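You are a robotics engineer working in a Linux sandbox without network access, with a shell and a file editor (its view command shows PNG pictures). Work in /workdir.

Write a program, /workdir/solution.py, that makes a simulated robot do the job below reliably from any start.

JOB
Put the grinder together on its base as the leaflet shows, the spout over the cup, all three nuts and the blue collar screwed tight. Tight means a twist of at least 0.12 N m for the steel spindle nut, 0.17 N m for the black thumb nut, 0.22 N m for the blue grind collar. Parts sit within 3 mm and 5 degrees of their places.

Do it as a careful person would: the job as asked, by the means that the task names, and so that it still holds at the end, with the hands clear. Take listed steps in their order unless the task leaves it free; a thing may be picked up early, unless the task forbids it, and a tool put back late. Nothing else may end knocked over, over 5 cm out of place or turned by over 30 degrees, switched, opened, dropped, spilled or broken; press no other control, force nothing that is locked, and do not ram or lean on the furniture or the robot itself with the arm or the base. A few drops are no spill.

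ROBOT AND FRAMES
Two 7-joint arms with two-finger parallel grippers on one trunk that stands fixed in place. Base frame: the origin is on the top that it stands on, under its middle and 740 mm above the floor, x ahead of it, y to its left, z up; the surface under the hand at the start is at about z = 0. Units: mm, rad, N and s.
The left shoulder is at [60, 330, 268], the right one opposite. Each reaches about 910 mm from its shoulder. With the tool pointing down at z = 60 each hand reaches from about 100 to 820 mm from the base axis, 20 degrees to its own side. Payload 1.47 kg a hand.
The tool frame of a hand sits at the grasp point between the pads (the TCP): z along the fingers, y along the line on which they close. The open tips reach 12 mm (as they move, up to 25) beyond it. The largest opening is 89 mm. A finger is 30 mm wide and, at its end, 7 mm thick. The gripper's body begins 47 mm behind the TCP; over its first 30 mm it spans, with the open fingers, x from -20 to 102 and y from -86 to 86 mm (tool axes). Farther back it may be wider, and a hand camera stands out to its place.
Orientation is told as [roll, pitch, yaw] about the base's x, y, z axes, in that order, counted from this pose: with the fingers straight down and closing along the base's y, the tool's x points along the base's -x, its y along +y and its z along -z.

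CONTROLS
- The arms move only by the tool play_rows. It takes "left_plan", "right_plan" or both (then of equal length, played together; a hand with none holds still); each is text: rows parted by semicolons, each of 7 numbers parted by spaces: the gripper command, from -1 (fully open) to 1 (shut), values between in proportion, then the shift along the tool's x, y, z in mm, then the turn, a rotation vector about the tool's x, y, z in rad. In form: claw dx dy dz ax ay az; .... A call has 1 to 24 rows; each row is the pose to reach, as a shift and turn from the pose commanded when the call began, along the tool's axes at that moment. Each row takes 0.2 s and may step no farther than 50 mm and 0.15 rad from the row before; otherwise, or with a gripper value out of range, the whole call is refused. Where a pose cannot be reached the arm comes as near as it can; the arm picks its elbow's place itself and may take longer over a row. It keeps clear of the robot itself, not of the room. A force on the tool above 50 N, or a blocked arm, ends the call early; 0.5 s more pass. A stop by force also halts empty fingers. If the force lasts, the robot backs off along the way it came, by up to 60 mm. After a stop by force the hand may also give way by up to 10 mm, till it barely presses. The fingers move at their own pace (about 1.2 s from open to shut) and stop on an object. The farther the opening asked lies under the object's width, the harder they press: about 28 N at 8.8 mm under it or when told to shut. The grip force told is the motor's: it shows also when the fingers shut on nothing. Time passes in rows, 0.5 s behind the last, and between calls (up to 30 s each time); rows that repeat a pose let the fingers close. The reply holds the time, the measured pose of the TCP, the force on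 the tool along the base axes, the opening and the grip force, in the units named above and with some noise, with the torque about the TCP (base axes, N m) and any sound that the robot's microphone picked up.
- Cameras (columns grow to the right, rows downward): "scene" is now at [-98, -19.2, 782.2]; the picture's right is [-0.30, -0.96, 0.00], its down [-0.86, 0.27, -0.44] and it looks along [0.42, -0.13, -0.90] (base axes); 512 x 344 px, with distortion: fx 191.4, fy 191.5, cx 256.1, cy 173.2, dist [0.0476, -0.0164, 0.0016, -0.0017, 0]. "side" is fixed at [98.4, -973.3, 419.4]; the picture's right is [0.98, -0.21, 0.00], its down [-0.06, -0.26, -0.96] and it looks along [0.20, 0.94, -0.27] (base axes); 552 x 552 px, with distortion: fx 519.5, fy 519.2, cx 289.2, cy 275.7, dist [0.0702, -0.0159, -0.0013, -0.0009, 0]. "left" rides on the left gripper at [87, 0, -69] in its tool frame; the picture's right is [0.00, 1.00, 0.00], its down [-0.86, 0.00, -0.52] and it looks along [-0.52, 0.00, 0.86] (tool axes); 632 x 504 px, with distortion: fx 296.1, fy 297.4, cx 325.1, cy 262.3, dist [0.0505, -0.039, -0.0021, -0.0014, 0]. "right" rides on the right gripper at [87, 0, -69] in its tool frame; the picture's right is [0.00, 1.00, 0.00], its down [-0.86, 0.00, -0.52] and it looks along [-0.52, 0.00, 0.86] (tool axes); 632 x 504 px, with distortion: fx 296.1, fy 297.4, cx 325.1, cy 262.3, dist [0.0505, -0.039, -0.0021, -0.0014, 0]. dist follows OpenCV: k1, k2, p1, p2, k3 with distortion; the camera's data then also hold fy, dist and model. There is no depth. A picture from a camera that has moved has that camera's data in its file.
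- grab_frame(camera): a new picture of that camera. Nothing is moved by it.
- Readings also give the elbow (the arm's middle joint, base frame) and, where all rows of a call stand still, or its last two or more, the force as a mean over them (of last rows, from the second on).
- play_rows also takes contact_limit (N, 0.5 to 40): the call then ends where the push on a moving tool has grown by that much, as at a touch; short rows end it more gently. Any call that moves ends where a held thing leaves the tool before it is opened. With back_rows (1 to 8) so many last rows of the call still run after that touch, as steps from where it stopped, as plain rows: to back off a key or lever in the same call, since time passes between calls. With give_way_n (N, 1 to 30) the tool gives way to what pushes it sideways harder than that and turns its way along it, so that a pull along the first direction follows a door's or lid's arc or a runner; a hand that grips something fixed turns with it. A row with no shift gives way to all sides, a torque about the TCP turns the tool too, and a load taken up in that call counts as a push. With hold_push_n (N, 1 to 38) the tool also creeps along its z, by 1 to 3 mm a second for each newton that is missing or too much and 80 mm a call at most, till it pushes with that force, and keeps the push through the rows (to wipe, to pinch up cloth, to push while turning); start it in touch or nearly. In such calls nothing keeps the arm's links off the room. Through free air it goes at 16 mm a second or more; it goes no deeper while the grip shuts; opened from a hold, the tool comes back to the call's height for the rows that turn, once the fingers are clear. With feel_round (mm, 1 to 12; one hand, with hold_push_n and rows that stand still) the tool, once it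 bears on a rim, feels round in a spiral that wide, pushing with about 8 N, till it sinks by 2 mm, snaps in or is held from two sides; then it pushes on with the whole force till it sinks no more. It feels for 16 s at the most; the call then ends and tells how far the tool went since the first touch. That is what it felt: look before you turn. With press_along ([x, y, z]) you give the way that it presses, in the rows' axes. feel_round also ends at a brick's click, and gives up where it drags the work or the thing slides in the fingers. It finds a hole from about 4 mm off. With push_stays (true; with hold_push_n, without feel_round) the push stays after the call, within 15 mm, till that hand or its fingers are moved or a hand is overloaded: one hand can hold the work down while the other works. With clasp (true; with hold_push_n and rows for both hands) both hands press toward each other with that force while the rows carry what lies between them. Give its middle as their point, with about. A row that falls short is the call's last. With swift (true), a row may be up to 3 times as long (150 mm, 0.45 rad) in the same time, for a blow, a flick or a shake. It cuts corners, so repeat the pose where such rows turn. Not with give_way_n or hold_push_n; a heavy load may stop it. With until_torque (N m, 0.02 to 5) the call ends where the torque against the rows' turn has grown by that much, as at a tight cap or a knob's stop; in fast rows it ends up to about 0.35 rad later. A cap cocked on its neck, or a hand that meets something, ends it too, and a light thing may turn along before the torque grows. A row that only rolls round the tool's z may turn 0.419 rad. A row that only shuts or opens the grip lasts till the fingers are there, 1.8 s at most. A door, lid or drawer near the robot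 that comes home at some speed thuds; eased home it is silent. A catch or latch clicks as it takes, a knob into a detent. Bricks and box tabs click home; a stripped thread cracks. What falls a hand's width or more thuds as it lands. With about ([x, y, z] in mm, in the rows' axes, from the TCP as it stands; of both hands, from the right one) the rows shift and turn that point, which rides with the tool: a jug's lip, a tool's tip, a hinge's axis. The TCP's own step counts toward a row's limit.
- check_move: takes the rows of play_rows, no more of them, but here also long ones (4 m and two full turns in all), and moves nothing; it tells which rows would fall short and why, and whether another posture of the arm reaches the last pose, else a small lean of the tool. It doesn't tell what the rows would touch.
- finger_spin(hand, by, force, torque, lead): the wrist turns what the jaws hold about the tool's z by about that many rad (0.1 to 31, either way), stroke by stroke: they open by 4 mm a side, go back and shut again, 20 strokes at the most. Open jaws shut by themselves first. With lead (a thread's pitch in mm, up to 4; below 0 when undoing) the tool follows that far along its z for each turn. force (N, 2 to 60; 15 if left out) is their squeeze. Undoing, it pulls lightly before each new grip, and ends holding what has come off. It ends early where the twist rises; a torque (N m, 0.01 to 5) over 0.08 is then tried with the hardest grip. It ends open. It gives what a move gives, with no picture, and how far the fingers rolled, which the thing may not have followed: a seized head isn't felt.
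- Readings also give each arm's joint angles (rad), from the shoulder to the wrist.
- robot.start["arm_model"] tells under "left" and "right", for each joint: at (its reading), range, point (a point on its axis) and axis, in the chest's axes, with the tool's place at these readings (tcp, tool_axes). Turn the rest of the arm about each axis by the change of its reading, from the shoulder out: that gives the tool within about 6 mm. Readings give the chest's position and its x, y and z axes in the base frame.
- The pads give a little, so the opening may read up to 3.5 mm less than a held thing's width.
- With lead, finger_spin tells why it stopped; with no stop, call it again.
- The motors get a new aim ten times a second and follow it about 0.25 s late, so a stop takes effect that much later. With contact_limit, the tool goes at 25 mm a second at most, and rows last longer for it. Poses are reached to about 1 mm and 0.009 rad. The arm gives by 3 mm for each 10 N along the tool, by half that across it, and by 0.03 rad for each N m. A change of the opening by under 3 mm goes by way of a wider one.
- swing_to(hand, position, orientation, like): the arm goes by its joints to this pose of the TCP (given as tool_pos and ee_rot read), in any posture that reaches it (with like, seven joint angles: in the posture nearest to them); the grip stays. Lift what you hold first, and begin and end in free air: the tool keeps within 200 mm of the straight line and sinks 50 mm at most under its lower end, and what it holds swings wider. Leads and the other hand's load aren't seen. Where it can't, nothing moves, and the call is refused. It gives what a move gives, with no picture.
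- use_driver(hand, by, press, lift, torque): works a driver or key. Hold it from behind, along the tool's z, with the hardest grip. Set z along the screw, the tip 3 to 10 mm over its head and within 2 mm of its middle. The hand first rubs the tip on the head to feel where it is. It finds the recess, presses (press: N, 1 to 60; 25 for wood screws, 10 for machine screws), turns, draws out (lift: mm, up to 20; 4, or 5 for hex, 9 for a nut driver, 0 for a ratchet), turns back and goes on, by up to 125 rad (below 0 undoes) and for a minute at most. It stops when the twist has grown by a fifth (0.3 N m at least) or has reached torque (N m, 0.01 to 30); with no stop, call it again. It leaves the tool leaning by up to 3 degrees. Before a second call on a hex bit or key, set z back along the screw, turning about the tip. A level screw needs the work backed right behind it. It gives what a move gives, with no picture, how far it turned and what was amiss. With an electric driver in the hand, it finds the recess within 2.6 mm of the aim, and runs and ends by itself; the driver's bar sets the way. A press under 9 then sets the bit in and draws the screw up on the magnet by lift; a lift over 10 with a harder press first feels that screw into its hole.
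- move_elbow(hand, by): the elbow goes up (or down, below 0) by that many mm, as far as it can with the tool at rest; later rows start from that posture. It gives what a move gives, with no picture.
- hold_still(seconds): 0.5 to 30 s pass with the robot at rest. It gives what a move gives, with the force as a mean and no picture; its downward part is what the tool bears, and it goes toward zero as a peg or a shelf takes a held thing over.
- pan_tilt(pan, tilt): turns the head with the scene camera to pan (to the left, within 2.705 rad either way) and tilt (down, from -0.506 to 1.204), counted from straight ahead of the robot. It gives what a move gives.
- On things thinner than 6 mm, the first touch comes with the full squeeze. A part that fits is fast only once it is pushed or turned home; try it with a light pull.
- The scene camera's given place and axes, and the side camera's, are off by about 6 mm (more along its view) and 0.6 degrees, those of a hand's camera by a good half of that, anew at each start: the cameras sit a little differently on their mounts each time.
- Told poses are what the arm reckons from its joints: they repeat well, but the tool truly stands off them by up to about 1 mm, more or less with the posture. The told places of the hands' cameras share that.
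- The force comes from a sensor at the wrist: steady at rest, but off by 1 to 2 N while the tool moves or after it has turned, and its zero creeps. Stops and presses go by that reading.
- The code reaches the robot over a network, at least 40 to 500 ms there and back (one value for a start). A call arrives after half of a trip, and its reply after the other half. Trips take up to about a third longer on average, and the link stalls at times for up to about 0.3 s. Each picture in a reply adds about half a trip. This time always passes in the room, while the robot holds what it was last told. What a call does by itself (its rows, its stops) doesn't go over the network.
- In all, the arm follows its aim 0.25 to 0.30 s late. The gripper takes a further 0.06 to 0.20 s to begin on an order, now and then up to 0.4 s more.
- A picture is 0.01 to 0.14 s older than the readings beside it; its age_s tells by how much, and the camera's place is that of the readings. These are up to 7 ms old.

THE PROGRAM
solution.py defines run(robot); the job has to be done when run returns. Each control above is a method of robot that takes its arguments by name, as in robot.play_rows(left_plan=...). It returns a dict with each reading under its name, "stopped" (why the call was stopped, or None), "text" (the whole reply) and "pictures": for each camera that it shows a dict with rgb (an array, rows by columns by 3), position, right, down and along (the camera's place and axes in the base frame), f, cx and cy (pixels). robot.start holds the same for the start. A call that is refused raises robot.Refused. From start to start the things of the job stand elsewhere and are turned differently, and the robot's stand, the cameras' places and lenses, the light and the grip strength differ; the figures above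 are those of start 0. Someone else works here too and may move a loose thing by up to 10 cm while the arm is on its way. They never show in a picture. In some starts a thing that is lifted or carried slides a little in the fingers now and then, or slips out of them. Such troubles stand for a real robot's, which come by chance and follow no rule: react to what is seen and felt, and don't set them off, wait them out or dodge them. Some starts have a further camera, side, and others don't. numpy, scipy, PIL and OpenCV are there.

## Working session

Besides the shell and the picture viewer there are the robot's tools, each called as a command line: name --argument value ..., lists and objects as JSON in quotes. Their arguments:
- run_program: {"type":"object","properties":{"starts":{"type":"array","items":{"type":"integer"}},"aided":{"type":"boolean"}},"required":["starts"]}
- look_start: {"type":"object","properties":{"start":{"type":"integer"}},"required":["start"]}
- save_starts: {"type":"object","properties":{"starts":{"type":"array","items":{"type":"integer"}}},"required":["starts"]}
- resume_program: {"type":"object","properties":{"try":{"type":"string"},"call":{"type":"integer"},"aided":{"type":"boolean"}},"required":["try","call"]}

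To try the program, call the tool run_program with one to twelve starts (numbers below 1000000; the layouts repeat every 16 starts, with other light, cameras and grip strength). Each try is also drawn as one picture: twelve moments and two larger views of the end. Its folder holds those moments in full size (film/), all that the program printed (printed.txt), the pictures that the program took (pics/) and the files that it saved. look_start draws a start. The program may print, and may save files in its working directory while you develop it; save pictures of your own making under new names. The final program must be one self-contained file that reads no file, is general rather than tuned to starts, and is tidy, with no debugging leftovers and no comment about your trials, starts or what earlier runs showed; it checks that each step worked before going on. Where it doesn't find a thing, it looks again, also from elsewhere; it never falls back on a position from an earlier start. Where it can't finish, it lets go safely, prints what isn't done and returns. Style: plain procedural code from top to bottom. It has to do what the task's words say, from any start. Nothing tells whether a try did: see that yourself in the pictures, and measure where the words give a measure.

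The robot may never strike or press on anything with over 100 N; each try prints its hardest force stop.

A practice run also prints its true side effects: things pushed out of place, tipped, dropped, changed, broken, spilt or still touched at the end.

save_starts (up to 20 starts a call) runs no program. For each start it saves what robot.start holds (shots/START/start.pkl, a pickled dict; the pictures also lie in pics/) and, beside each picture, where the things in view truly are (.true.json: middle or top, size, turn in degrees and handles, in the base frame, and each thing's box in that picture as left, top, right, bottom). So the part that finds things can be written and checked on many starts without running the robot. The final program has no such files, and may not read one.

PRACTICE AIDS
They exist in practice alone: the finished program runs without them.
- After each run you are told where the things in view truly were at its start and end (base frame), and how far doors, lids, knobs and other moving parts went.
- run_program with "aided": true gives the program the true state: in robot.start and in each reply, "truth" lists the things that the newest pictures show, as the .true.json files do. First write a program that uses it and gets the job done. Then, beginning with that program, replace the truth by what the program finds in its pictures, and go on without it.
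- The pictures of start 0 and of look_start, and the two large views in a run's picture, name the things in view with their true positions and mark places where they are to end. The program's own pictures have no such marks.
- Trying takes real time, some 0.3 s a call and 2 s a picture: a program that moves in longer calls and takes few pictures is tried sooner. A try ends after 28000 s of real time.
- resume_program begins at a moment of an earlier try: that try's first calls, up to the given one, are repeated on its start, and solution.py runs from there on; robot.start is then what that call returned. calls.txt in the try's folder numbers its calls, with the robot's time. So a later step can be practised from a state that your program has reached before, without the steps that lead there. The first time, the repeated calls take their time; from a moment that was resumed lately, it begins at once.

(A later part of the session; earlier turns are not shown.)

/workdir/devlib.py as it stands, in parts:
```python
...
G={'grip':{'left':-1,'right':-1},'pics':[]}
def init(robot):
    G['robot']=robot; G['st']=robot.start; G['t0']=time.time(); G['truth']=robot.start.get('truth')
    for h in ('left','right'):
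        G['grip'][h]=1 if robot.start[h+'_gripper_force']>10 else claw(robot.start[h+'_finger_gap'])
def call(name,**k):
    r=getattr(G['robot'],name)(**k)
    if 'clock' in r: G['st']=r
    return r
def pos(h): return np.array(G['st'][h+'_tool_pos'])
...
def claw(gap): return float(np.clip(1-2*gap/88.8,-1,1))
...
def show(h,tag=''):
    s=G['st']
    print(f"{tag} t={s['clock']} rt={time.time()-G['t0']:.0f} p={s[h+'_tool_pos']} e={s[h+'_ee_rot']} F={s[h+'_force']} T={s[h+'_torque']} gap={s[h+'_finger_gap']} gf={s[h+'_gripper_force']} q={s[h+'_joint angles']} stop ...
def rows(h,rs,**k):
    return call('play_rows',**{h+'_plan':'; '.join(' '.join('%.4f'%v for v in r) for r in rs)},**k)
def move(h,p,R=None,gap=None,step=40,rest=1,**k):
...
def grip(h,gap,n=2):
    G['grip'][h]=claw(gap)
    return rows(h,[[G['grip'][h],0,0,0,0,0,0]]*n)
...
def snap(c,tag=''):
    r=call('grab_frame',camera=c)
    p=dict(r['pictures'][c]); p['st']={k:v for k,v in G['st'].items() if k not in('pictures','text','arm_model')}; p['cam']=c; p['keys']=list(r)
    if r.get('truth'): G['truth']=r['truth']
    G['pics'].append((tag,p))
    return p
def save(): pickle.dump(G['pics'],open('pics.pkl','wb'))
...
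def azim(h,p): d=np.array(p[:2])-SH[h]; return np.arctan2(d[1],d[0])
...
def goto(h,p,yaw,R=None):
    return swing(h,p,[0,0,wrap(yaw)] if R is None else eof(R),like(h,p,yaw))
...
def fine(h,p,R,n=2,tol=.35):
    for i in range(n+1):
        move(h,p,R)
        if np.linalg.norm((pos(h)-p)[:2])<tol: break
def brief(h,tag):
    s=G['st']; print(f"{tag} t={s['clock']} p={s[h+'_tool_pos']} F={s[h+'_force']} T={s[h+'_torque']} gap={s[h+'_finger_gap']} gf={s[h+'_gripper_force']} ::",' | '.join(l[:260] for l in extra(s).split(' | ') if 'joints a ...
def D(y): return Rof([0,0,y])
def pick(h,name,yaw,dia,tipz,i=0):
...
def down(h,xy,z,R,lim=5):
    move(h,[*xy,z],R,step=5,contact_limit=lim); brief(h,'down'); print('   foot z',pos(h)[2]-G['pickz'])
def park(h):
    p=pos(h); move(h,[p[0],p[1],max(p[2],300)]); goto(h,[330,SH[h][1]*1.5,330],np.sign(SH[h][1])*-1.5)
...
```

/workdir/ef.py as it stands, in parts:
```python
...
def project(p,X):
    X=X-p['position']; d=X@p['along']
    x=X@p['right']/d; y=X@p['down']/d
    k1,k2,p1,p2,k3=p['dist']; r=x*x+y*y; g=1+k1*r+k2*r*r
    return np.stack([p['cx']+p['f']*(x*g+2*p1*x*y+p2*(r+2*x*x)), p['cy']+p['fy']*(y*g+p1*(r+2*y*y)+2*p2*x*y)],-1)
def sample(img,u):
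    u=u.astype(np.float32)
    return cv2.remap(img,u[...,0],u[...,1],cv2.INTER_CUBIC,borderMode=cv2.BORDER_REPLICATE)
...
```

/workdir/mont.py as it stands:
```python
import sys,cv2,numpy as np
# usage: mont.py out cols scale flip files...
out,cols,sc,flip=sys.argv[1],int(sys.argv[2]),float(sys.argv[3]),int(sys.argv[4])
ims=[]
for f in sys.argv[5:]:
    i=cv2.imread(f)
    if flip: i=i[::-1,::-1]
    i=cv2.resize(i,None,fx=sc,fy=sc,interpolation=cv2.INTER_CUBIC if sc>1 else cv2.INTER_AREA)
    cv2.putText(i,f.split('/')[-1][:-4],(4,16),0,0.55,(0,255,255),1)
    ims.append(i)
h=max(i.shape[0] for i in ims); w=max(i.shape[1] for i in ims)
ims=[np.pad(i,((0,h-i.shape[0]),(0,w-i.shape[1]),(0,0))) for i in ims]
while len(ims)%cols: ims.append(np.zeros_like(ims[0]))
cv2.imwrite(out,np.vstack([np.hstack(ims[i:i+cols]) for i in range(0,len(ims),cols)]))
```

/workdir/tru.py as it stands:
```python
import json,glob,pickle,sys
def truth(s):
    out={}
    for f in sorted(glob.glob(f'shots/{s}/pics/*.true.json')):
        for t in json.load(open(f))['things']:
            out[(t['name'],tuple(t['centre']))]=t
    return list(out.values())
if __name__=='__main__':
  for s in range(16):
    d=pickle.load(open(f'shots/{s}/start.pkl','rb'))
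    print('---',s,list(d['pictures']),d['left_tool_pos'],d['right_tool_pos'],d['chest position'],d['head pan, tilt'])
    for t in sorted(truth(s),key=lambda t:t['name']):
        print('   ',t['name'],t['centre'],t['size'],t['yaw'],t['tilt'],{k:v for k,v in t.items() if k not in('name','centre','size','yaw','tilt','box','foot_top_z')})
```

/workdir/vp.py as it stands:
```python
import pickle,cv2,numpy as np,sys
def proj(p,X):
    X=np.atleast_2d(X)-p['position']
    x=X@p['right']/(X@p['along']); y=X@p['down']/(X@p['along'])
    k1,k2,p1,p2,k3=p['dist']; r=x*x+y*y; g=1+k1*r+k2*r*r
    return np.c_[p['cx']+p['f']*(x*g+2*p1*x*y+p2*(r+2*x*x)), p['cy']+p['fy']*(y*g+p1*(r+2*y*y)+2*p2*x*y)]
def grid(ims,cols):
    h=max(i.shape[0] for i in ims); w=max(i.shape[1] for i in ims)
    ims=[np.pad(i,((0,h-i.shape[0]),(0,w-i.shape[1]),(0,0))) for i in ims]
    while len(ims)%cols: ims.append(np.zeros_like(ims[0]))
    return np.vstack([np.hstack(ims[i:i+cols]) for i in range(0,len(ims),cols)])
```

View /workdir/start0/pics/000_scene.png

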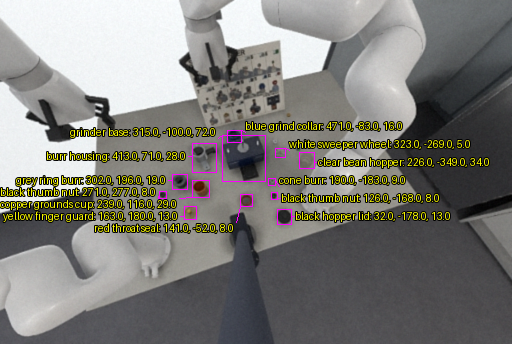

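```bash
cd /workdir; cat > exp.py <<'EOF'
def put(h,name,xy,yaw,zover,foot,dia,lim=5,push=6):
    goto(h,[*xy,max(215,G['pickz']+zover+25)],yaw); fine(h,[*xy,G['pickz']+zover],D(yaw)); snap(h,'over '+name)
    down(h,xy,G['pickz']+foot-8,D(yaw),lim); snap('side','down '+name); tr(name)
    rows(h,[[1,0,0,0,0,0,0]]*2,hold_push_n=8,feel_round=3); brief(h,'feel'); print('   foot z',pos(h)[2]-G['pickz'])
def tr(name):
    print('   TRUTH',[(t['name'],t['centre'],t['yaw'],t['tilt'],t['foot_top_z']) for t in G['truth'] if name in t['name']])
def up(h,z,name):
    move(h,[*pos(h)[:2],z]); snap(h,'placed '+name); tr(name); save()
def get(h,name,c,dia,tipz,rel=0):
    G['truth']=[{'name':name,'centre':np.array(c)}]
    pick(h,name,azim(h,c)+np.pi+rel,dia,tipz); move(h,[*pos(h)[:2],290])
def run(robot):
    init(robot)
    B={'right':np.array([351.0,-101.4]),'left':np.array([350.3,-100.8])}
    yb={k:azim(k,B[k])+np.pi for k in B}
    try:
        park('left')
        h='right'; xy=B[h]
        get(h,'blue grind collar',[89,-141,16],55,21); 
        goto(h,[*xy,240],yb[h]+2.2); fine(h,[*xy,G['pickz']+152],D(yb[h]+2.2)); snap(h,'over collar')
        down(h,xy,G['pickz']+115,D(yb[h]+2.2),4); snap('side','collar down'); tr('collar')
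        op=claw(64); a=.41
        for i in range(10):
            room=2.6-G['st'][h+'_joint angles'][6]; m=int(min(13,room/a))
            rows(h,[[1,0,0,0,0,0,0]]+[[1,0,0,0,0,0,a*k] for k in range(1,m+1)],until_torque=0.14,**({'hold_push_n':4} if i<2 else {})); brief(h,f' stroke {i} {m}'); print('   foot z',round(pos(h)[2]-G['pickz'],1),G['st'][h+'_joint angles'][6])
            stop=G['st']['stopped']
            snap(h,'stroke'); tr('collar')
            if stop: break
            m=int((2.5+G['st'][h+'_joint angles'][6])/a)
            rows(h,[[op,0,0,0,0,0,0]]+[[op,0,0,0,0,0,-a*k] for k in range(1,m+1)])
        call('finger_spin',hand=h,by=6,force=25,torque=0.32,lead=2); brief(h,'spin'); snap(h,'spun'); tr('collar'); tr('base'); tr('housing')
        grip(h,66); up(h,260,'collar'); park(h)
        h='left'; xy=B[h]
        get(h,'red throat seal',[348,339,8],49,9); put(h,'seal',xy,yb[h],168,140,49); grip(h,60); up(h,260,'seal'); park(h)
        h='right'; xy=B[h]
        get(h,'clear bean hopper',[411,-518,34],58,48); put(h,'hopper',xy,yb[h],175,140,58); grip(h,68); up(h,290,'hopper'); park(h)
        h='left'; xy=B[h]
        get(h,'yellow finger guard',[201,79,13],14,12); put(h,'guard',xy,yb[h],232,175,14); grip(h,20); up(h,300,'guard'); park(h)
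        h='right'; xy=B[h]
        get(h,'black hopper lid',[250,-441,13],18,13); put(h,'lid',xy,yb[h],232,204,18); grip(h,30); up(h,320,'lid')
        snap('side','end'); tr('')
    except Exception as e: print('EXC',repr(e))
    save()
EOF
cat devlib.py exp.py > solution.py
```

```text
(no output)
```

resume_program --try "009_start8" --call 245 --aided true

```text
start 8: the program ran to its end; ended at 609 s after 157 calls; force stops 0; side effects: none; picture: runs/010_start8/film.png
truly, at the start (base frame, mm): copper grounds cup middle [183.0, 170.0, 29.0], turned 3.0 degrees; brass bush middle [452.0, -83.0, 4.0], turned -176.0 degrees; white sweeper wheel middle [336.0, -272.0, 5.0], turned 86.0 degrees; cone burr middle [271.0, -296.0, 9.0], turned -93.0 degrees; green feed worm middle [378.0, -362.0, 6.0], turned -39.0 degrees; burr housing middle [451.0, 119.0, 28.0], turned 72.0 degrees; grey ring burr middle [299.0, 95.0, 19.0], turned -68.0 degrees; red throat seal middle [348.0, 339.0, 8.0], turned 82.0 degrees; clear bean hopper middle [411.0, -518.0, 34.0], turned 138.0 degrees; yellow finger guard middle [201.0, 79.0, 13.0], turned 107.0 degrees; black hopper lid middle [250.0, -441.0, 13.0], turned 117.0 degrees; steel spindle nut middle [362.0, -422.0, 7.0], turned -169.0 degrees; black thumb nut middle [243.0, 214.0, 8.0], turned 141.0 degrees; black thumb nut middle [299.0, 175.0, 8.0], turned -18.0 degrees; blue grind collar middle [89.0, -141.0, 16.0], turned -54.0 degrees; grinder base middle [315.0, -100.0, 72.0], turned -90.0 degrees
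truly, at the end (base frame, mm): copper grounds cup middle [267.0, -100.0, 38.0], turned -124.0 degrees; burr housing middle [330.0, -100.0, 106.0], turned -90.0 degrees; grey ring burr middle [351.0, -100.0, 123.0], turned -79.0 degrees; red throat seal middle [351.0, -101.0, 160.0], turned 22.0 degrees; clear bean hopper middle [352.0, -101.0, 190.0], turned -157.0 degrees; yellow finger guard middle [352.0, -101.0, 202.0], turned 120.0 degrees; black hopper lid middle [352.0, -102.0, 229.0], turned -175.0 degrees; steel spindle nut middle [350.0, -100.0, 139.0], turned -130.0 degrees; black thumb nut middle [243.0, 214.0, 8.0], turned 141.0 degrees; black thumb nut middle [299.0, 175.0, 8.0], turned -18.0 degrees; blue grind collar middle [351.0, -100.0, 144.0], turned 17.0 degrees; grinder base middle [315.0, -100.0, 72.0], turned -90.0 degrees; leaflet middle [653.0, -145.0, 133.0], turned -87.0 degrees
0.01, 0.0, -0.01] gap=13.7 gf=27.7 :: 
down t=540.1 p=[350.1, -101.7, 227.4] F=[0.2, -0.4, 0.2] T=[0.05, 0.03, 0.0] gap=13.7 gf=27.7 :: stopped in row 11 (left hand): the force on the tool changed by as much as was asked; the commanded pose now lies on the row's line, as far along as the tool got
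   foot z 190.3
   TRUTH [('yellow finger guard', [350.0, -102.0, 203.0], 112.0, 0, [190.0, 216.0])]
feel t=557.5 p=[352.5, -100.9, 226.2] F=[-3.0, 1.9, 8.7] T=[0.03, 0.13, -0.02] gap=13.7 gf=28.1 :: the left tool went since the first touch: [2.6, 0.3, -0.8]
   foot z 189.1
   TRUTH [('yellow finger guard', [352.0, -100.0, 202.0], 115.0, 0, [190.0, 215.0])]
at black hopper lid t=576.1 p=[249.5, -441.3, 38.8] F=[0.1, 0.0, -0.1] T=[0.0, 0.02, 0.0] gap=34.4 gf=0.0 :: 
shut t=577.9 p=[249.5, -441.2, 38.8] F=[0.2, 0.0, -0.2] T=[0.0, 0.03, 0.02] gap=17.6 gf=27.8 :: 
lifted t=579.8 p=[249.6, -441.1, 214.9] F=[0.0, -0.2, -0.6] T=[0.01, -0.01, 0.0] gap=17.6 gf=27.6 :: 
down t=588.3 p=[351.4, -101.1, 255.8] F=[-0.4, -0.4, 0.7] T=[0.02, -0.05, -0.01] gap=17.6 gf=27.8 :: stopped in row 6 (right hand): the force on the tool changed by as much as was asked; the commanded pose now lies on the row's line, as far along as the tool got
   foot z 217.0
   TRUTH [('black hopper lid', [351.0, -101.0, 230.0], -175.0, 0, [217.0, 242.0])]
feel t=605.7 p=[351.0, -103.3, 254.5] F=[1.0, 2.6, 6.7] T=[0.21, -0.11, 0.04] gap=17.6 gf=28.1 :: the right tool went since the first touch: [-0.3, -2.3, -1.1]
   foot z 215.7
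   TRUTH [('black hopper lid', [352.0, -102.0, 229.0], -175.0, 0, [217.0, 242.0])]
   TRUTH [('copper grounds cup', [267.0, -100.0, 38.0], -124.0, 0, [9.0, 67.0]), ('burr housing', [330.0, -100.0, 106.0], -90.0, 0, [78.0, 134.0]), ('grey ring burr', [351.0, -100.0, 123.0], -79.0, 0, [104.0, 142.0]), ('red throat seal', [351.0, -101.0, 160.0], 22.0, 0, [152.0, 168.0]), ('clear bean hopper', [352.0, -101.0, 190.0], -157.0, 0, [156.0, 224.0]), ('yellow finger guard', [352.0, -101.0, 202.0], 120.0, 0, [190.0, 215.0]), ('black hopper lid', [352.0, -102.0, 229.0], -175.0, 0, [217.0, 242.0]), ('steel spindle nut', [350.0, -100.0, 139.0], -130.0, 0, [133.0, 146.0]), ('black thumb nut', [243.0, 214.0, 8.0], 141.0, 0, [0.0, 15.0]), ('black thumb nut', [299.0, 175.0, 8.0], -18.0, 0, [0.0, 15.0]), ('blue grind collar', [351.0, -100.0, 144.0], 17.0, 0, [128.0, 160.0]), ('grinder base', [315.0, -100.0, 72.0], -90.0, 0, [0.0, 143.0]), ('leaflet', [653.0, -145.0, 133.0], -87.0, 0, [0.0, 265.0])]
```

```bash
cd /workdir; cut -c1-300 runs/010_start8/printed.txt
```

```text
at blue grind collar t=365.7 p=[89.3, -140.6, 42.7] F=[-0.2, 0.2, 0.5] T=[-0.03, -0.03, 0.0] gap=71.3 gf=0.1 :: 
shut t=368.0 p=[89.2, -140.7, 42.8] F=[-0.4, 0.4, 0.6] T=[-0.06, -0.03, 0.0] gap=52.0 gf=27.6 :: 
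lifted t=370.0 p=[88.5, -141.7, 215.3] F=[-0.1, 0.1, -0.6] T=[-0.01, -0.03, -0.01] gap=52.0 gf=27.2 :: 
down t=379.8 p=[350.8, -100.9, 177.3] F=[-0.4, 0.2, -1.2] T=[-0.16, 0.01, -0.02] gap=52.0 gf=27.2 :: stopped in row 6 (right hand): the force on the tool changed by as much as was asked; the commanded pose now lies on the row's line, as far along as the tool got
   foot z 134.5
   TRUTH [('blue grind collar', [351.0, -101.0, 150.0], 29.0, 0, [134.0, 166.0])]
 stroke 0 11 t=383.5 p=[351.2, -101.0, 175.8] F=[-0.7, 0.7, 2.7] T=[-0.1, 0.11, -0.07] gap=52.0 gf=28.1 :: 
   foot z 133.0 2.142
   TRUTH [('blue grind collar', [351.0, -101.0, 149.0], 131.0, 0, [133.0, 165.0])]
 stroke 1 11 t=391.4 p=[351.0, -100.6, 173.1] F=[-2.1, -0.6, 5.2] T=[-0.09, 0.07, -0.08] gap=54.0 gf=27.0 :: 
   foot z 130.3 2.149
   TRUTH [('blue grind collar', [351.0, -101.0, 147.0], -129.0, 0, [131.0, 163.0])]
 stroke 2 11 t=399.7 p=[350.5, -101.3, 170.7] F=[0.4, 0.5, -0.2] T=[-0.02, 0.04, -0.1] gap=53.6 gf=27.3 :: 
   foot z 127.9 2.136
   TRUTH [('blue grind collar', [350.0, -101.0, 146.0], -27.0, 0, [130.0, 162.0])]
 stroke 3 11 t=408.4 p=[350.4, -101.0, 170.3] F=[0.0, 0.6, -0.7] T=[0.0, -0.02, -0.1] gap=52.7 gf=27.0 :: 
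   foot z 127.5 2.142
   TRUTH [('blue grind collar', [350.0, -101.0, 145.0], 74.0, 0, [129.0, 161.0])]
 stroke 4 11 t=414.8 p=[350.6, -100.7, 171.5] F=[0.5, 0.8, -0.1] T=[-0.08, 0.17, -0.17] gap=52.4 gf=27.5 :: stopped in row 6 (right hand): the torque grew by the amount asked; the commanded pose is now the measured one
   foot z 128.7 -1.145
   TRUTH [('blue grind collar', [350.0, -101.0, 144.0], 25.0, 0, [128.0, 160.0])]
spin t=427.1 p=[350.5, -100.8, 171.4] F=[0.1, 0.5, 0.0] T=[-0.07, 0.04, -0.1] gap=66.8 gf=0.0 :: fingers rolled: 0.017 | strokes: 2 | stopped: the twist at the wrist rose to the torque asked for
   TRUTH [('blue grind collar', [350.0, -101.0, 144.0], 18.0, 0, [128.0, 160.0])]
   TRUTH [('grinder base', [315.0, -100.0, 72.0], -90.0, 0, [0.0, 143.0])]
   TRUTH [('burr housing', [329.0, -101.0, 106.0], -89.0, 0, [78.0, 134.0])]
   TRUTH [('blue grind collar', [350.0, -101.0, 144.0], 18.0, 0, [128.0, 160.0])]
at red throat seal t=445.1 p=[347.7, 338.9, 31.8] F=[0.0, 0.0, 0.0] T=[0.0, 0.0, 0.0] gap=65.2 gf=0.2 :: 
shut t=446.9 p=[347.8, 338.9, 31.8] F=[0.1, 0.1, -0.2] T=[-0.01, 0.03, 0.0] gap=48.1 gf=27.7 :: 
lifted t=448.9 p=[348.3, 338.3, 215.0] F=[0.4, 0.3, -0.4] T=[-0.03, 0.05, 0.0] gap=48.1 gf=27.4 :: 
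down t=458.5 p=[350.4, -101.0, 189.4] F=[-0.1, -0.3, 0.1] T=[0.03, -0.01, 0.0] gap=48.1 gf=27.5 :: stopped in row 4 (left hand): the force on the tool changed by as much as was asked; the commanded pose now lies on the row's line, as far along as the tool got
   foot z 157.6
   TRUTH [('red throat seal', [351.0, -101.0, 166.0], 24.0, 0, [157.0, 174.0])]
feel t=476.1 p=[349.0, -98.8, 183.8] F=[-0.9, 0.4, 8.6] T=[0.17, -0.17, 0.04] gap=48.1 gf=27.1 :: the left tool went since the first touch: [-1.6, 2.6, -0.2]
   foot z 152.0
   TRUTH [('red throat seal', [349.0, -99.0, 160.0], 24.0, 0, [152.0, 168.0])]
at clear bean hopper t=494.0 p=[410.8, -518.8, 69.5] F=[-0.2, 0.1, 0.0] T=[-0.01, -0.02, 0.0] gap=73.6 gf=0.0 :: 
shut t=495.7 p=[410.9, -518.8, 69.6] F=[0.0, 0.0, 0.1] T=[0.01, 0.01, -0.01] gap=57.2 gf=27.0 :: 
lifted t=497.5 p=[411.2, -517.1, 214.1] F=[-0.1, -0.3, -0.5] T=[0.04, -0.02, 0.01] gap=57.2 gf=26.9 :: 
down t=505.5 p=[351.6, -101.1, 237.8] F=[-0.5, 0.2, 0.3] T=[-0.01, 0.01, -0.01] gap=57.2 gf=27.0 :: stopped in row 4 (right hand): the force on the tool changed by as much as was asked; the commanded pose now lies on the row's line, as far along as the tool got
   foot z 168.20000000000002
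   TRUTH [('clear bean hopper', [351.0, -101.0, 202.0], -155.0, 1, [168.0, 236.0]), ('black hopper lid', [250.0, -441.0, 13.0], 117.0, 0, [0.0, 25.0])]
feel t=511.5 p=[348.7, -100.5, 225.3] F=[0.8, 0.1, 0.6] T=[0.02, 0.05, -0.01] gap=57.2 gf=26.8 :: the right tool went since the first touch: [-3.3, 0.2, -11.9] | stopped in row 2 (right hand): it sank and bears again, or is held from two sides; the commanded pose is now the measured one
   foot z 155.70000000000002
   TRUTH [('clear bean hopper', [348.0, -101.0, 190.0], -155.0, 0, [156.0, 224.0]), ('black hopper lid', [250.0, -441.0, 13.0], 117.0, 0, [0.0, 25.0])]
at yellow finger guard t=527.4 p=[201.3, 78.8, 37.0] F=[0.0, 0.0, 0.1] T=[0.02, 0.0, 0.0] gap=30.4 gf=0.1 :: 
shut t=529.1 p=[201.3, 78.8, 37.1] F=[0.2, 0.1, 0.7] T=[-0.03, 0.02, 0.01] gap=13.7 gf=28.2 :: 
lifted t=531.1 p=[200.5, 79.5, 214.9] F=[-0.1, 0.0, -0.3] T=[0.01, 0.0, -0.01] gap=13.7 gf=27.7 :: 
down t=540.1 p=[350.1, -101.7, 227.4] F=[0.2, -0.4, 0.2] T=[0.05, 0.03, 0.0] gap=13.7 gf=27.7 :: stopped in row 11 (left hand): the force on the tool changed by as much as was asked; the commanded pose now lies on the row's line, as far along as the tool got
   foot z 190.3
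   TRUTH [('yellow finger guard', [350.0, -102.0, 203.0], 112.0, 0, [190.0, 216.0])]
feel t=557.5 p=[352.5, -100.9, 226.2] F=[-3.0, 1.9, 8.7] T=[0.03, 0.13, -0.02] gap=13.7 gf=28.1 :: the left tool went since the first touch: [2.6, 0.3, -0.8]
   foot z 189.1
   TRUTH [('yellow finger guard', [352.0, -100.0, 202.0], 115.0, 0, [190.0, 215.0])]
at black hopper lid t=576.1 p=[249.5, -441.3, 38.8] F=[0.1, 0.0, -0.1] T=[0.0, 0.02, 0.0] gap=34.4 gf=0.0 :: 
shut t=577.9 p=[249.5, -441.2, 38.8] F=[0.2, 0.0, -0.2] T=[0.0, 0.03, 0.02] gap=17.6 gf=27.8 :: 
lifted t=579.8 p=[249.6, -441.1, 214.9] F=[0.0, -0.2, -0.6] T=[0.01, -0.01, 0.0] gap=17.6 gf=27.6 :: 
down t=588.3 p=[351.4, -101.1, 255.8] F=[-0.4, -0.4, 0.7] T=[0.02, -0.05, -0.01] gap=17.6 gf=27.8 :: stopped in row 6 (right hand): the force on the tool changed by as much as was asked; the commanded pose now lies on the row's line, as far along as the tool got
   foot z 217.0
   TRUTH [('black hopper lid', [351.0, -101.0, 230.0], -175.0, 0, [217.0, 242.0])]
feel t=605.7 p=[351.0, -103.3, 254.5] F=[1.0, 2.6, 6.7] T=[0.21, -0.11, 0.04] gap=17.6 gf=28.1 :: the right tool went since the first touch: [-0.3, -2.3, -1.1]
   foot z 215.7
   TRUTH [('black hopper lid', [352.0, -102.0, 229.0], -175.0, 0, [217.0, 242.0])]
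   TRUTH [('copper grounds cup', [267.0, -100.0, 38.0], -124.0, 0, [9.0, 67.0]), ('burr housing', [330.0, -100.0, 106.0], -90.0, 0, [78.0, 134.0]), ('grey ring burr', [351.0, -100.0, 123.0], -79.0, 0, [104.0, 142.0]), ('red throat seal', [351.0, -101.0, 160.0], 22.0, 0, [152.0, 168.0]), ('clear bean
```

View /workdir/runs/010_start8/film.png

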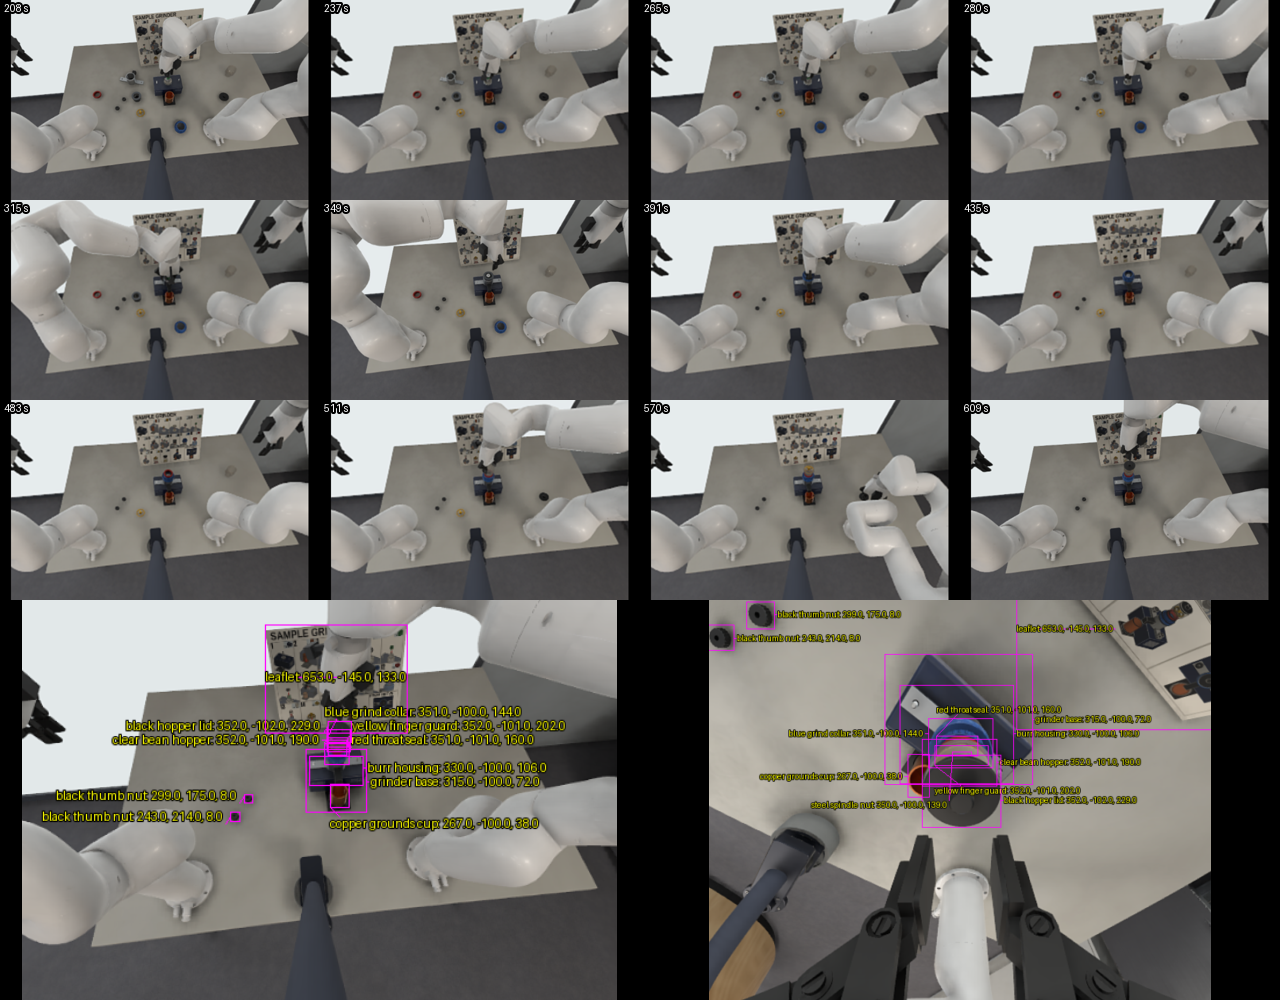

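```bash
cd /workdir; python mont.py v/a.png 4 0.75 0 $(for s in $(seq 0 15); do ls shots/$s/pics/*scene.png; done); python - <<'EOF'
from tru import truth
import numpy as np,cv2
im=np.full((900,1500,3),255,'uint8')
P=lambda c:(int(750-c[1]),int(820-c[0]))
for s in range(16):
    for t in truth(s):
        col=(0,0,255) if 'base' in t['name'] else (0,160,0) if 'leaf' in t['name'] else (90,90,90)
        cv2.circle(im,P(t['centre']),4,col,-1); cv2.putText(im,str(s),P(np.array(t['centre'])+[0,-5,0]),0,.35,col)
for y in(330,-330):
    for r in (190,710): cv2.circle(im,P((60,y)),r,(255,0,0))
    cv2.circle(im,P((60,y)),65,(255,0,0),2)
cv2.circle(im,P((0,0)),45,(255,0,0),2)
cv2.imwrite('v/b.png',im)
EOF
```

```text
(no output)
```

View /workdir/v/a.png

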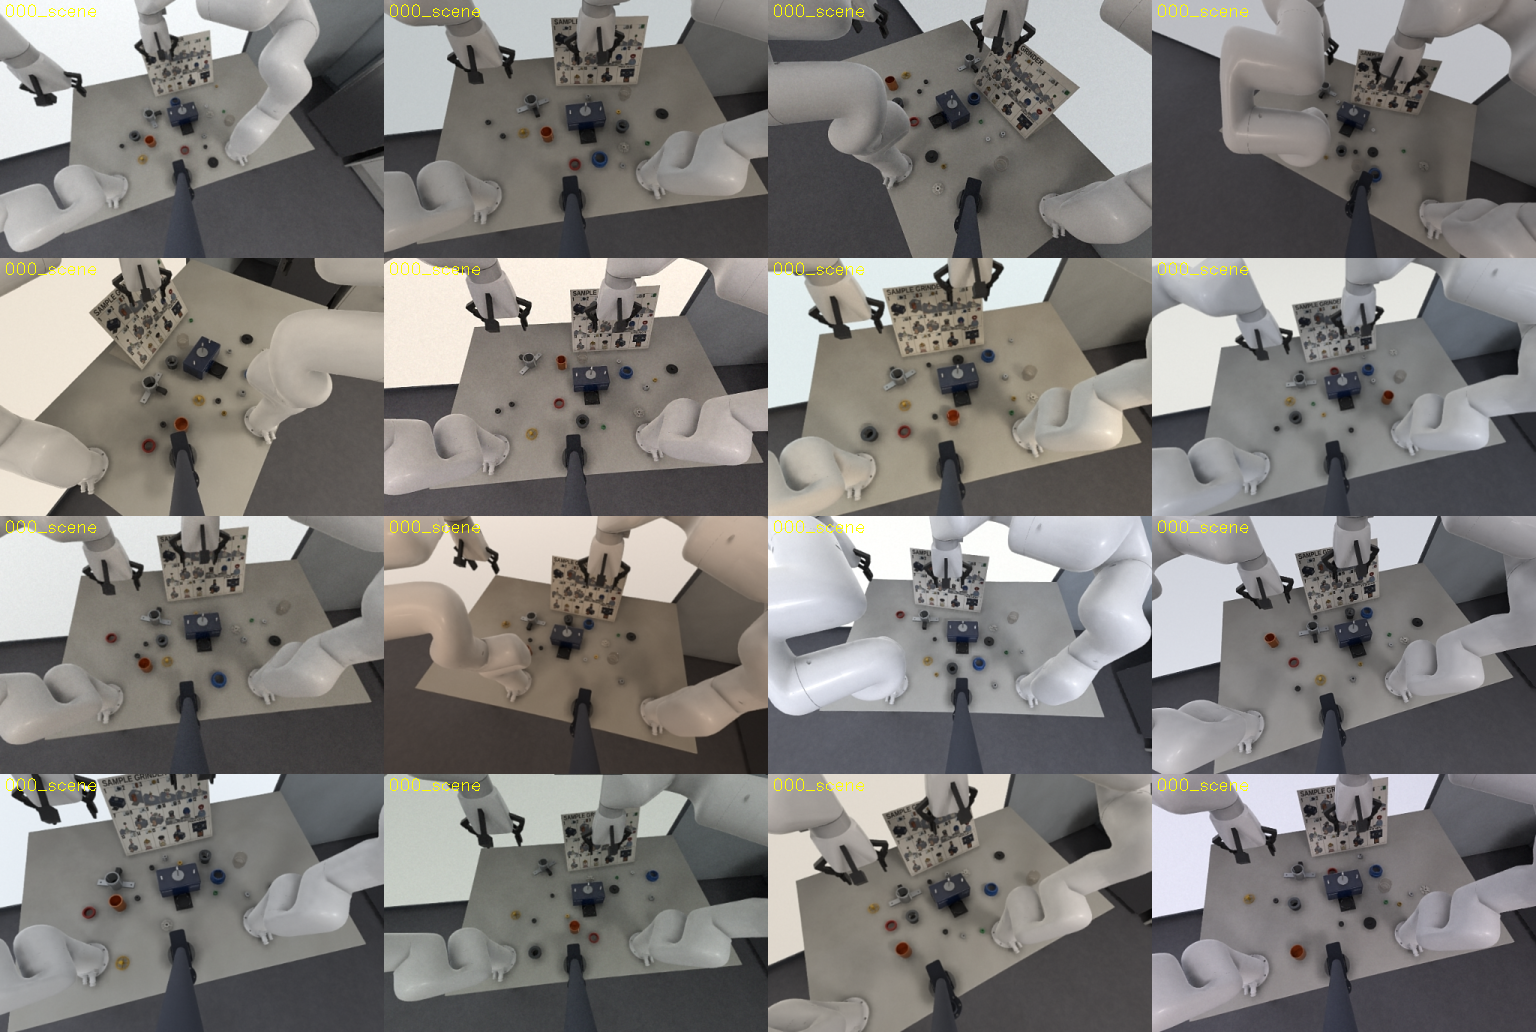

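View /workdir/v/b.png

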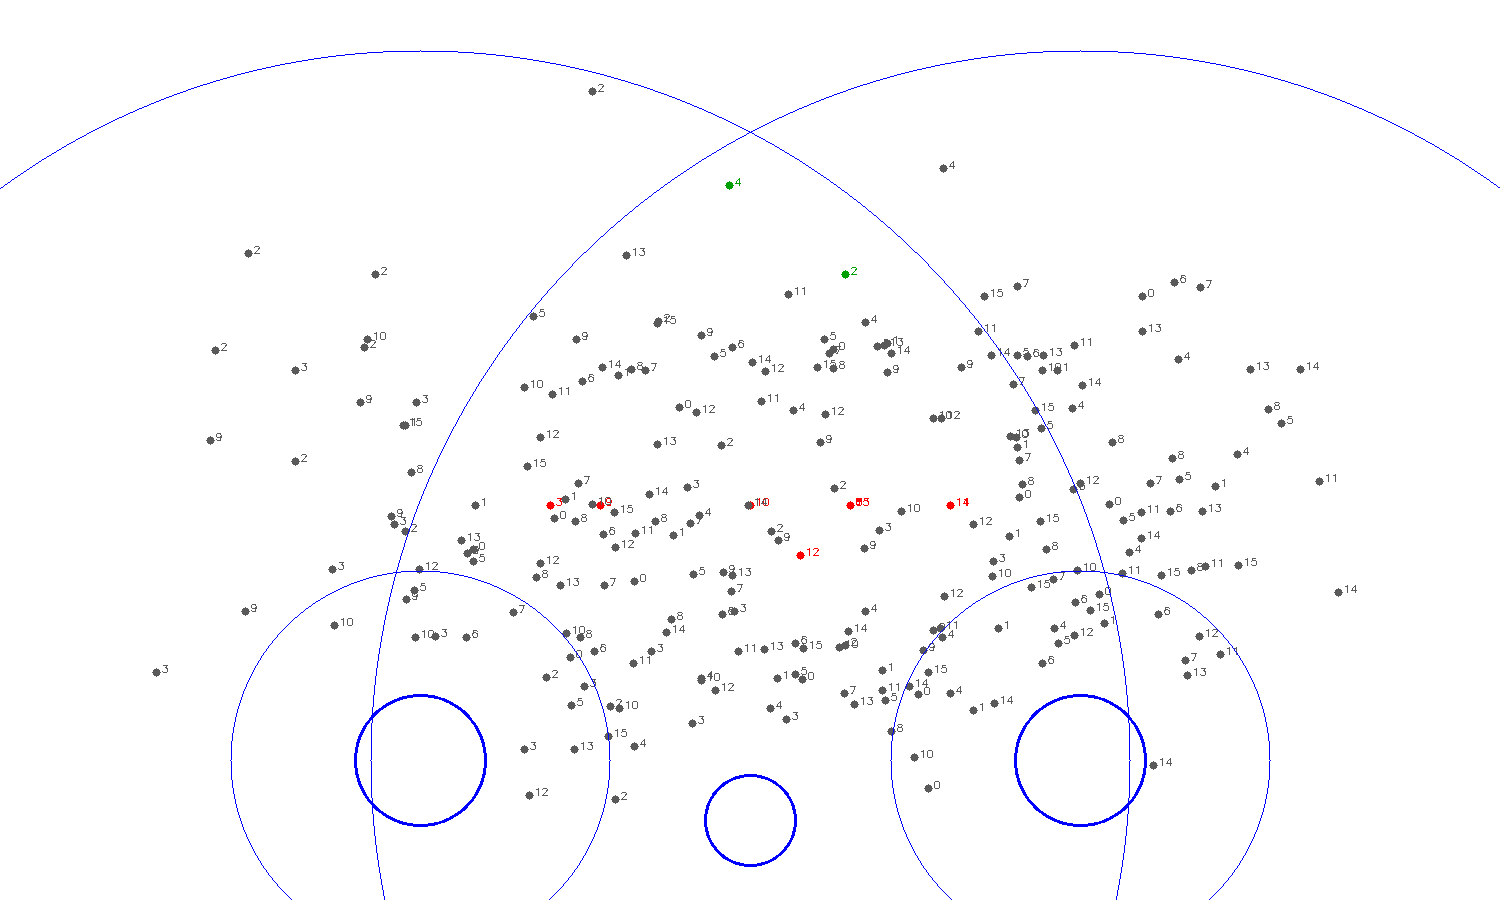

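save_starts --starts '[30,46,18]'

```text
shots/30: start.pkl, pics/000_scene.true.json, pics/000_right.true.json, pics/000_left.true.json, pics/000_side.true.json
shots/46: start.pkl, pics/000_scene.true.json, pics/000_right.true.json, pics/000_left.true.json, pics/000_side.true.json
shots/18: start.pkl, pics/000_scene.true.json, pics/000_right.true.json, pics/000_left.true.json, pics/000_side.true.json
```

```bash
cd /workdir; python - <<'EOF'
from tru import truth
import numpy as np,pickle
for a,b in((14,30),(14,46),(2,18)):
    A={t['name']:t for t in truth(a)};B={t['name']:t for t in truth(b)}
    print(a,b,[(n,A[n]['centre'],B[n]['centre']) for n in A if n in B and np.abs(np.array(A[n]['centre'])-B[n]['centre']).max()>0], set(A)^set(B))
    for s in(a,b):
        d=pickle.load(open(f'shots/{s}/start.pkl','rb')); print(d['left_tool_pos'],d['right_tool_pos'],d['chest position'],d['head pan, tilt'])
for s in range(16):
    T=truth(s); print(s,len(T),[ (t['centre'],t['yaw']) for t in T if 'base' in t['name']])
    for t in T:
        c=np.array(t['centre'][:2]); L=np.linalg.norm(c-[60,330]); R=np.linalg.norm(c-[60,-330])
        if min(L,R)<195: 
            nb=sorted((round(np.linalg.norm(c-u['centre'][:2])),u['name']) for u in T if u is not t)[0]
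            print('    ',t['name'],c,'L%d R%d'%(L,R),nb)
d=pickle.load(open(f'shots/0/start.pkl','rb'))
import pprint; pprint.pprint(d['arm_model'],width=200)
EOF
```

```text
14 30 [] set()
[316.1, 51.8, 368.8] [329.7, -211.2, 420.1] [-0.1, -0.0, 267.9] [-0.48, 1.077]
[383.7, 75.2, 387.4] [338.4, -197.8, 380.4] [-0.2, 0.0, 267.9] [-0.412, 1.077]
14 46 [] set()
[316.1, 51.8, 368.8] [329.7, -211.2, 420.1] [-0.1, -0.0, 267.9] [-0.48, 1.077]
[385.6, 66.5, 359.2] [314.2, -235.0, 407.3] [0.1, 0.0, 268.1] [-0.421, 1.072]
2 18 [] set()
[406.5, 453.5, 378.7] [390.4, 26.0, 408.0] [-0.0, 0.0, 267.9] [0.255, 1.082]
[326.3, 413.0, 411.0] [460.5, 43.6, 343.5] [0.1, -0.2, 268.0] [0.435, 1.073]
0 16 [([315.0, -100.0, 72.0], -90.0)]
     clear bean hopper [ 226. -349.] L698 R167 (91, 'green feed worm')
     yellow finger guard [163. 180.] L181 R520 (99, 'copper grounds cup')
     black hopper lid [  32. -178.] L508 R154 (95, 'black thumb nut')
     black thumb nut [ 126. -168.] L502 R174 (66, 'cone burr')
1 16 [([315.0, -100.0, 72.0], -90.0)]
     white sweeper wheel [ 192. -248.] L592 R155 (86, 'steel spindle nut')
     green feed worm [ 197. -354.] L697 R139 (106, 'white sweeper wheel')
     steel spindle nut [ 110. -223.] L555 R118 (86, 'white sweeper wheel')
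2 16 []
     black hopper lid [143. 204.] L150 R540 (70, 'brass bush')
3 16 [([315.0, 200.0, 72.0], -90.0)]
     brass bush [ 71. 226.] L104 R556 (87, 'grey ring burr')
     grey ring burr [134. 166.] L179 R501 (76, 'black thumb nut')
     red throat seal [184. 315.] L124 R656 (119, 'black thumb nut')
4 16 []
     brass bush [ 127. -200.] L534 R146 (57, 'black thumb nut')
     cone burr [ 192. -304.] L647 R134 (107, 'blue grind collar')
     black thumb nut [ 183. -192.] L536 R184 (57, 'brass bush')
5 16 [([315.0, -100.0, 72.0], -90.0)]
     white sweeper wheel [ 177. -308.] L648 R119 (139, 'cone burr')
     yellow finger guard [115. 179.] L160 R511 (174, 'black thumb nut')
     black thumb nut [230. 336.] L170 R687 (66, 'black thumb nut')
6 16 [([315.0, -100.0, 72.0], -90.0)]
     brass bush [ 218. -325.] L673 R158 (69, 'green feed worm')
     white sweeper wheel [ 206. -408.] L752 R165 (84, 'brass bush')
     green feed worm [ 157. -292.] L629 R104 (69, 'brass bush')
     grey ring burr [183. 284.] L131 R626 (129, 'red throat seal')
7 16 [([315.0, -100.0, 72.0], -90.0)]
     copper grounds cup [ 241. -303.] L658 R183 (124, 'cone burr')
     black hopper lid [ 160. -435.] L771 R145 (155, 'copper grounds cup')
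     black thumb nut [208. 237.] L174 R585 (95, 'grey ring burr')
8 16 [([315.0, -100.0, 72.0], -90.0)]
     blue grind collar [  89. -141.] L471 R191 (230, 'grinder base')
9 16 [([315.0, 150.0, 72.0], -90.0)]
     copper grounds cup [221. 344.] L161 R692 (76, 'black thumb nut')
     cone burr [ 170. -173.] L514 R191 (118, 'clear bean hopper')
10 16 [([315.0, 0.0, 72.0], -90.0)]
     copper grounds cup [195. 416.] L160 R758 (82, 'black thumb nut')
     cone burr [  63. -164.] L494 R166 (133, 'blue grind collar')
     yellow finger guard [187. 184.] L193 R529 (92, 'brass bush')
     steel spindle nut [ 250. -327.] L683 R190 (85, 'green feed worm')
     black thumb nut [183. 335.] L123 R676 (82, 'copper grounds cup')
11 16 [([315.0, -200.0, 72.0], -90.0)]
     brass bush [ 192. -190.] L536 R192 (85, 'cone burr')
     clear bean hopper [ 166. -470.] L806 R175 (89, 'white sweeper wheel')
     steel spindle nut [ 247. -372.] L726 R191 (64, 'green feed worm')
12 16 [([265.0, -50.0, 72.0], -90.0)]
     red throat seal [251. 331.] L191 R688 (121, 'copper grounds cup')
     yellow finger guard [ 25. 221.] L114 R552 (214, 'white sweeper wheel')
     black hopper lid [ 184. -449.] L788 R171 (125, 'steel spindle nut')
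     steel spindle nut [ 185. -324.] L665 R125 (125, 'black hopper lid')
13 16 [([315.0, -100.0, 72.0], -90.0)]
     grey ring burr [ 71. 176.] L154 R506 (165, 'black thumb nut')
     clear bean hopper [ 145. -437.] L771 R136 (165, 'cone burr')
14 16 [([315.0, -200.0, 72.0], -90.0)]
     brass bush [  55. -403.] L733 R73 (171, 'green feed worm')
     green feed worm [ 117. -244.] L576 R103 (87, 'steel spindle nut')
     steel spindle nut [ 134. -159.] L494 R186 (82, 'black thumb nut')
15 16 [([315.0, -100.0, 72.0], -90.0)]
     copper grounds cup [ 84. 142.] L189 R472 (214, 'black thumb nut')
     brass bush [ 210. -340.] L686 R150 (63, 'green feed worm')
     green feed worm [ 233. -281.] L635 R179 (63, 'brass bush')
     black hopper lid [ 148. -178.] L515 R175 (127, 'black thumb nut')
{'left': {'at': [1.1034, -0.8484, -0.59498, 2.1869, -0.43878, 1.69629, -2.51781],
          'axis': [[0.0, 0.0, -1.0], [0.8927, 0.4506, 0.0], [0.338, -0.6698, -0.6612], [0.5723, 0.704, -0.4205], [-0.8051, 0.5799, -0.125], [0.5843, 0.8115, 0.0011], [-0.0006, -0.0009, 1.0]],
          'point': [[60.0, 330.0, 0.0], [60.0, 330.0, 0.0], [-39.0, 526.2, 193.8], [0.2, 513.8, 226.4], [288.0, 347.0, 338.8], [288.0, 347.0, 338.8], [349.7, 302.7, 241.8]],
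          'range': [[-3.05433, 3.05433], [-2.02458, 2.05949], [-3.05433, 3.05433], [-0.05236, 3.15905], [-3.05433, 3.05433], [-1.65806, 3.10669], [-3.05433, 3.05433]],
          'slides': [False, False, False, False, False, False, False],
          'tcp': [349.8, 302.8, 92.0],
          'tool_axes': [[-1.0, 0.0002, -0.0006], [0.0002, 1.0, 0.0009], [0.0006, 0.0009, -1.0]]},
 'right': {'at': [0.47997, 0.037, 0.13282, 1.64864, -0.00489, 1.45752, -2.52759],
           'axis': [[0.0, 0.0, 1.0], [-0.4617, 0.887, 0.0], [0.0328, 0.0171, 0.9993], [-0.5751, 0.8181, 0.0049], [0.8124, 0.5718, -0.1143], [-0.5756, 0.8178, 0.0], [-0.0011, -0.0008, -1.0]],
           'point': [[60.0, -330.0, 0.0], [60.0, -330.0, 0.0], [69.6, -325.0, 292.8], [112.5, -294.8, 290.9], [398.2, -94.2, 328.8], [398.2, -94.2, 328.8], [460.3, -50.5, 231.7]],
           'range': [[-3.05433, 3.05433], [-2.02458, 2.05949], [-3.05433, 3.05433], [-0.05236, 3.15905], [-3.05433, 3.05433], [-1.65806, 3.10669], [-3.05433, 3.05433]],
           'slides': [False, False, False, False, False, False, False],
           'tcp': [460.1, -50.6, 81.9],
           'tool_axes': [[-1.0, 0.0007, 0.0011], [0.0007, 1.0, -0.0008], [-0.0011, -0.0008, -1.0]]}}
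```

```bash
cd /workdir; python - <<'EOF'
from ef import *
import pickle
from vp import grid
ims=[]
for s in (0,2,4,9,14,12):
    p=pickle.load(open(f'shots/{s}/start.pkl','rb'))['pictures']['scene']
    for z in (0,-740):
        k=4 if z==0 else 8
        xs=np.arange(250,-100,-1)*k; ys=np.arange(250,-250,-1)*k
        X=np.stack(np.broadcast_arrays(xs[:,None],ys[None,:],z),-1).astype(float)
        im=sample(p['rgb'],project(p,X))[...,::-1].copy()
        for x in range(-600,2001,200):
            for y in range(-2000,2001,200): cv2.circle(im,(250-y//k,250-x//k),1 if x or y else 4,(0,0,255),-1)
        cv2.putText(im,f'{s} z={z}',(5,15),0,.5,(0,0,255)); ims.append(im)
cv2.imwrite('v/a.png',grid(ims,4))
EOF
```

```text
(no output)
```

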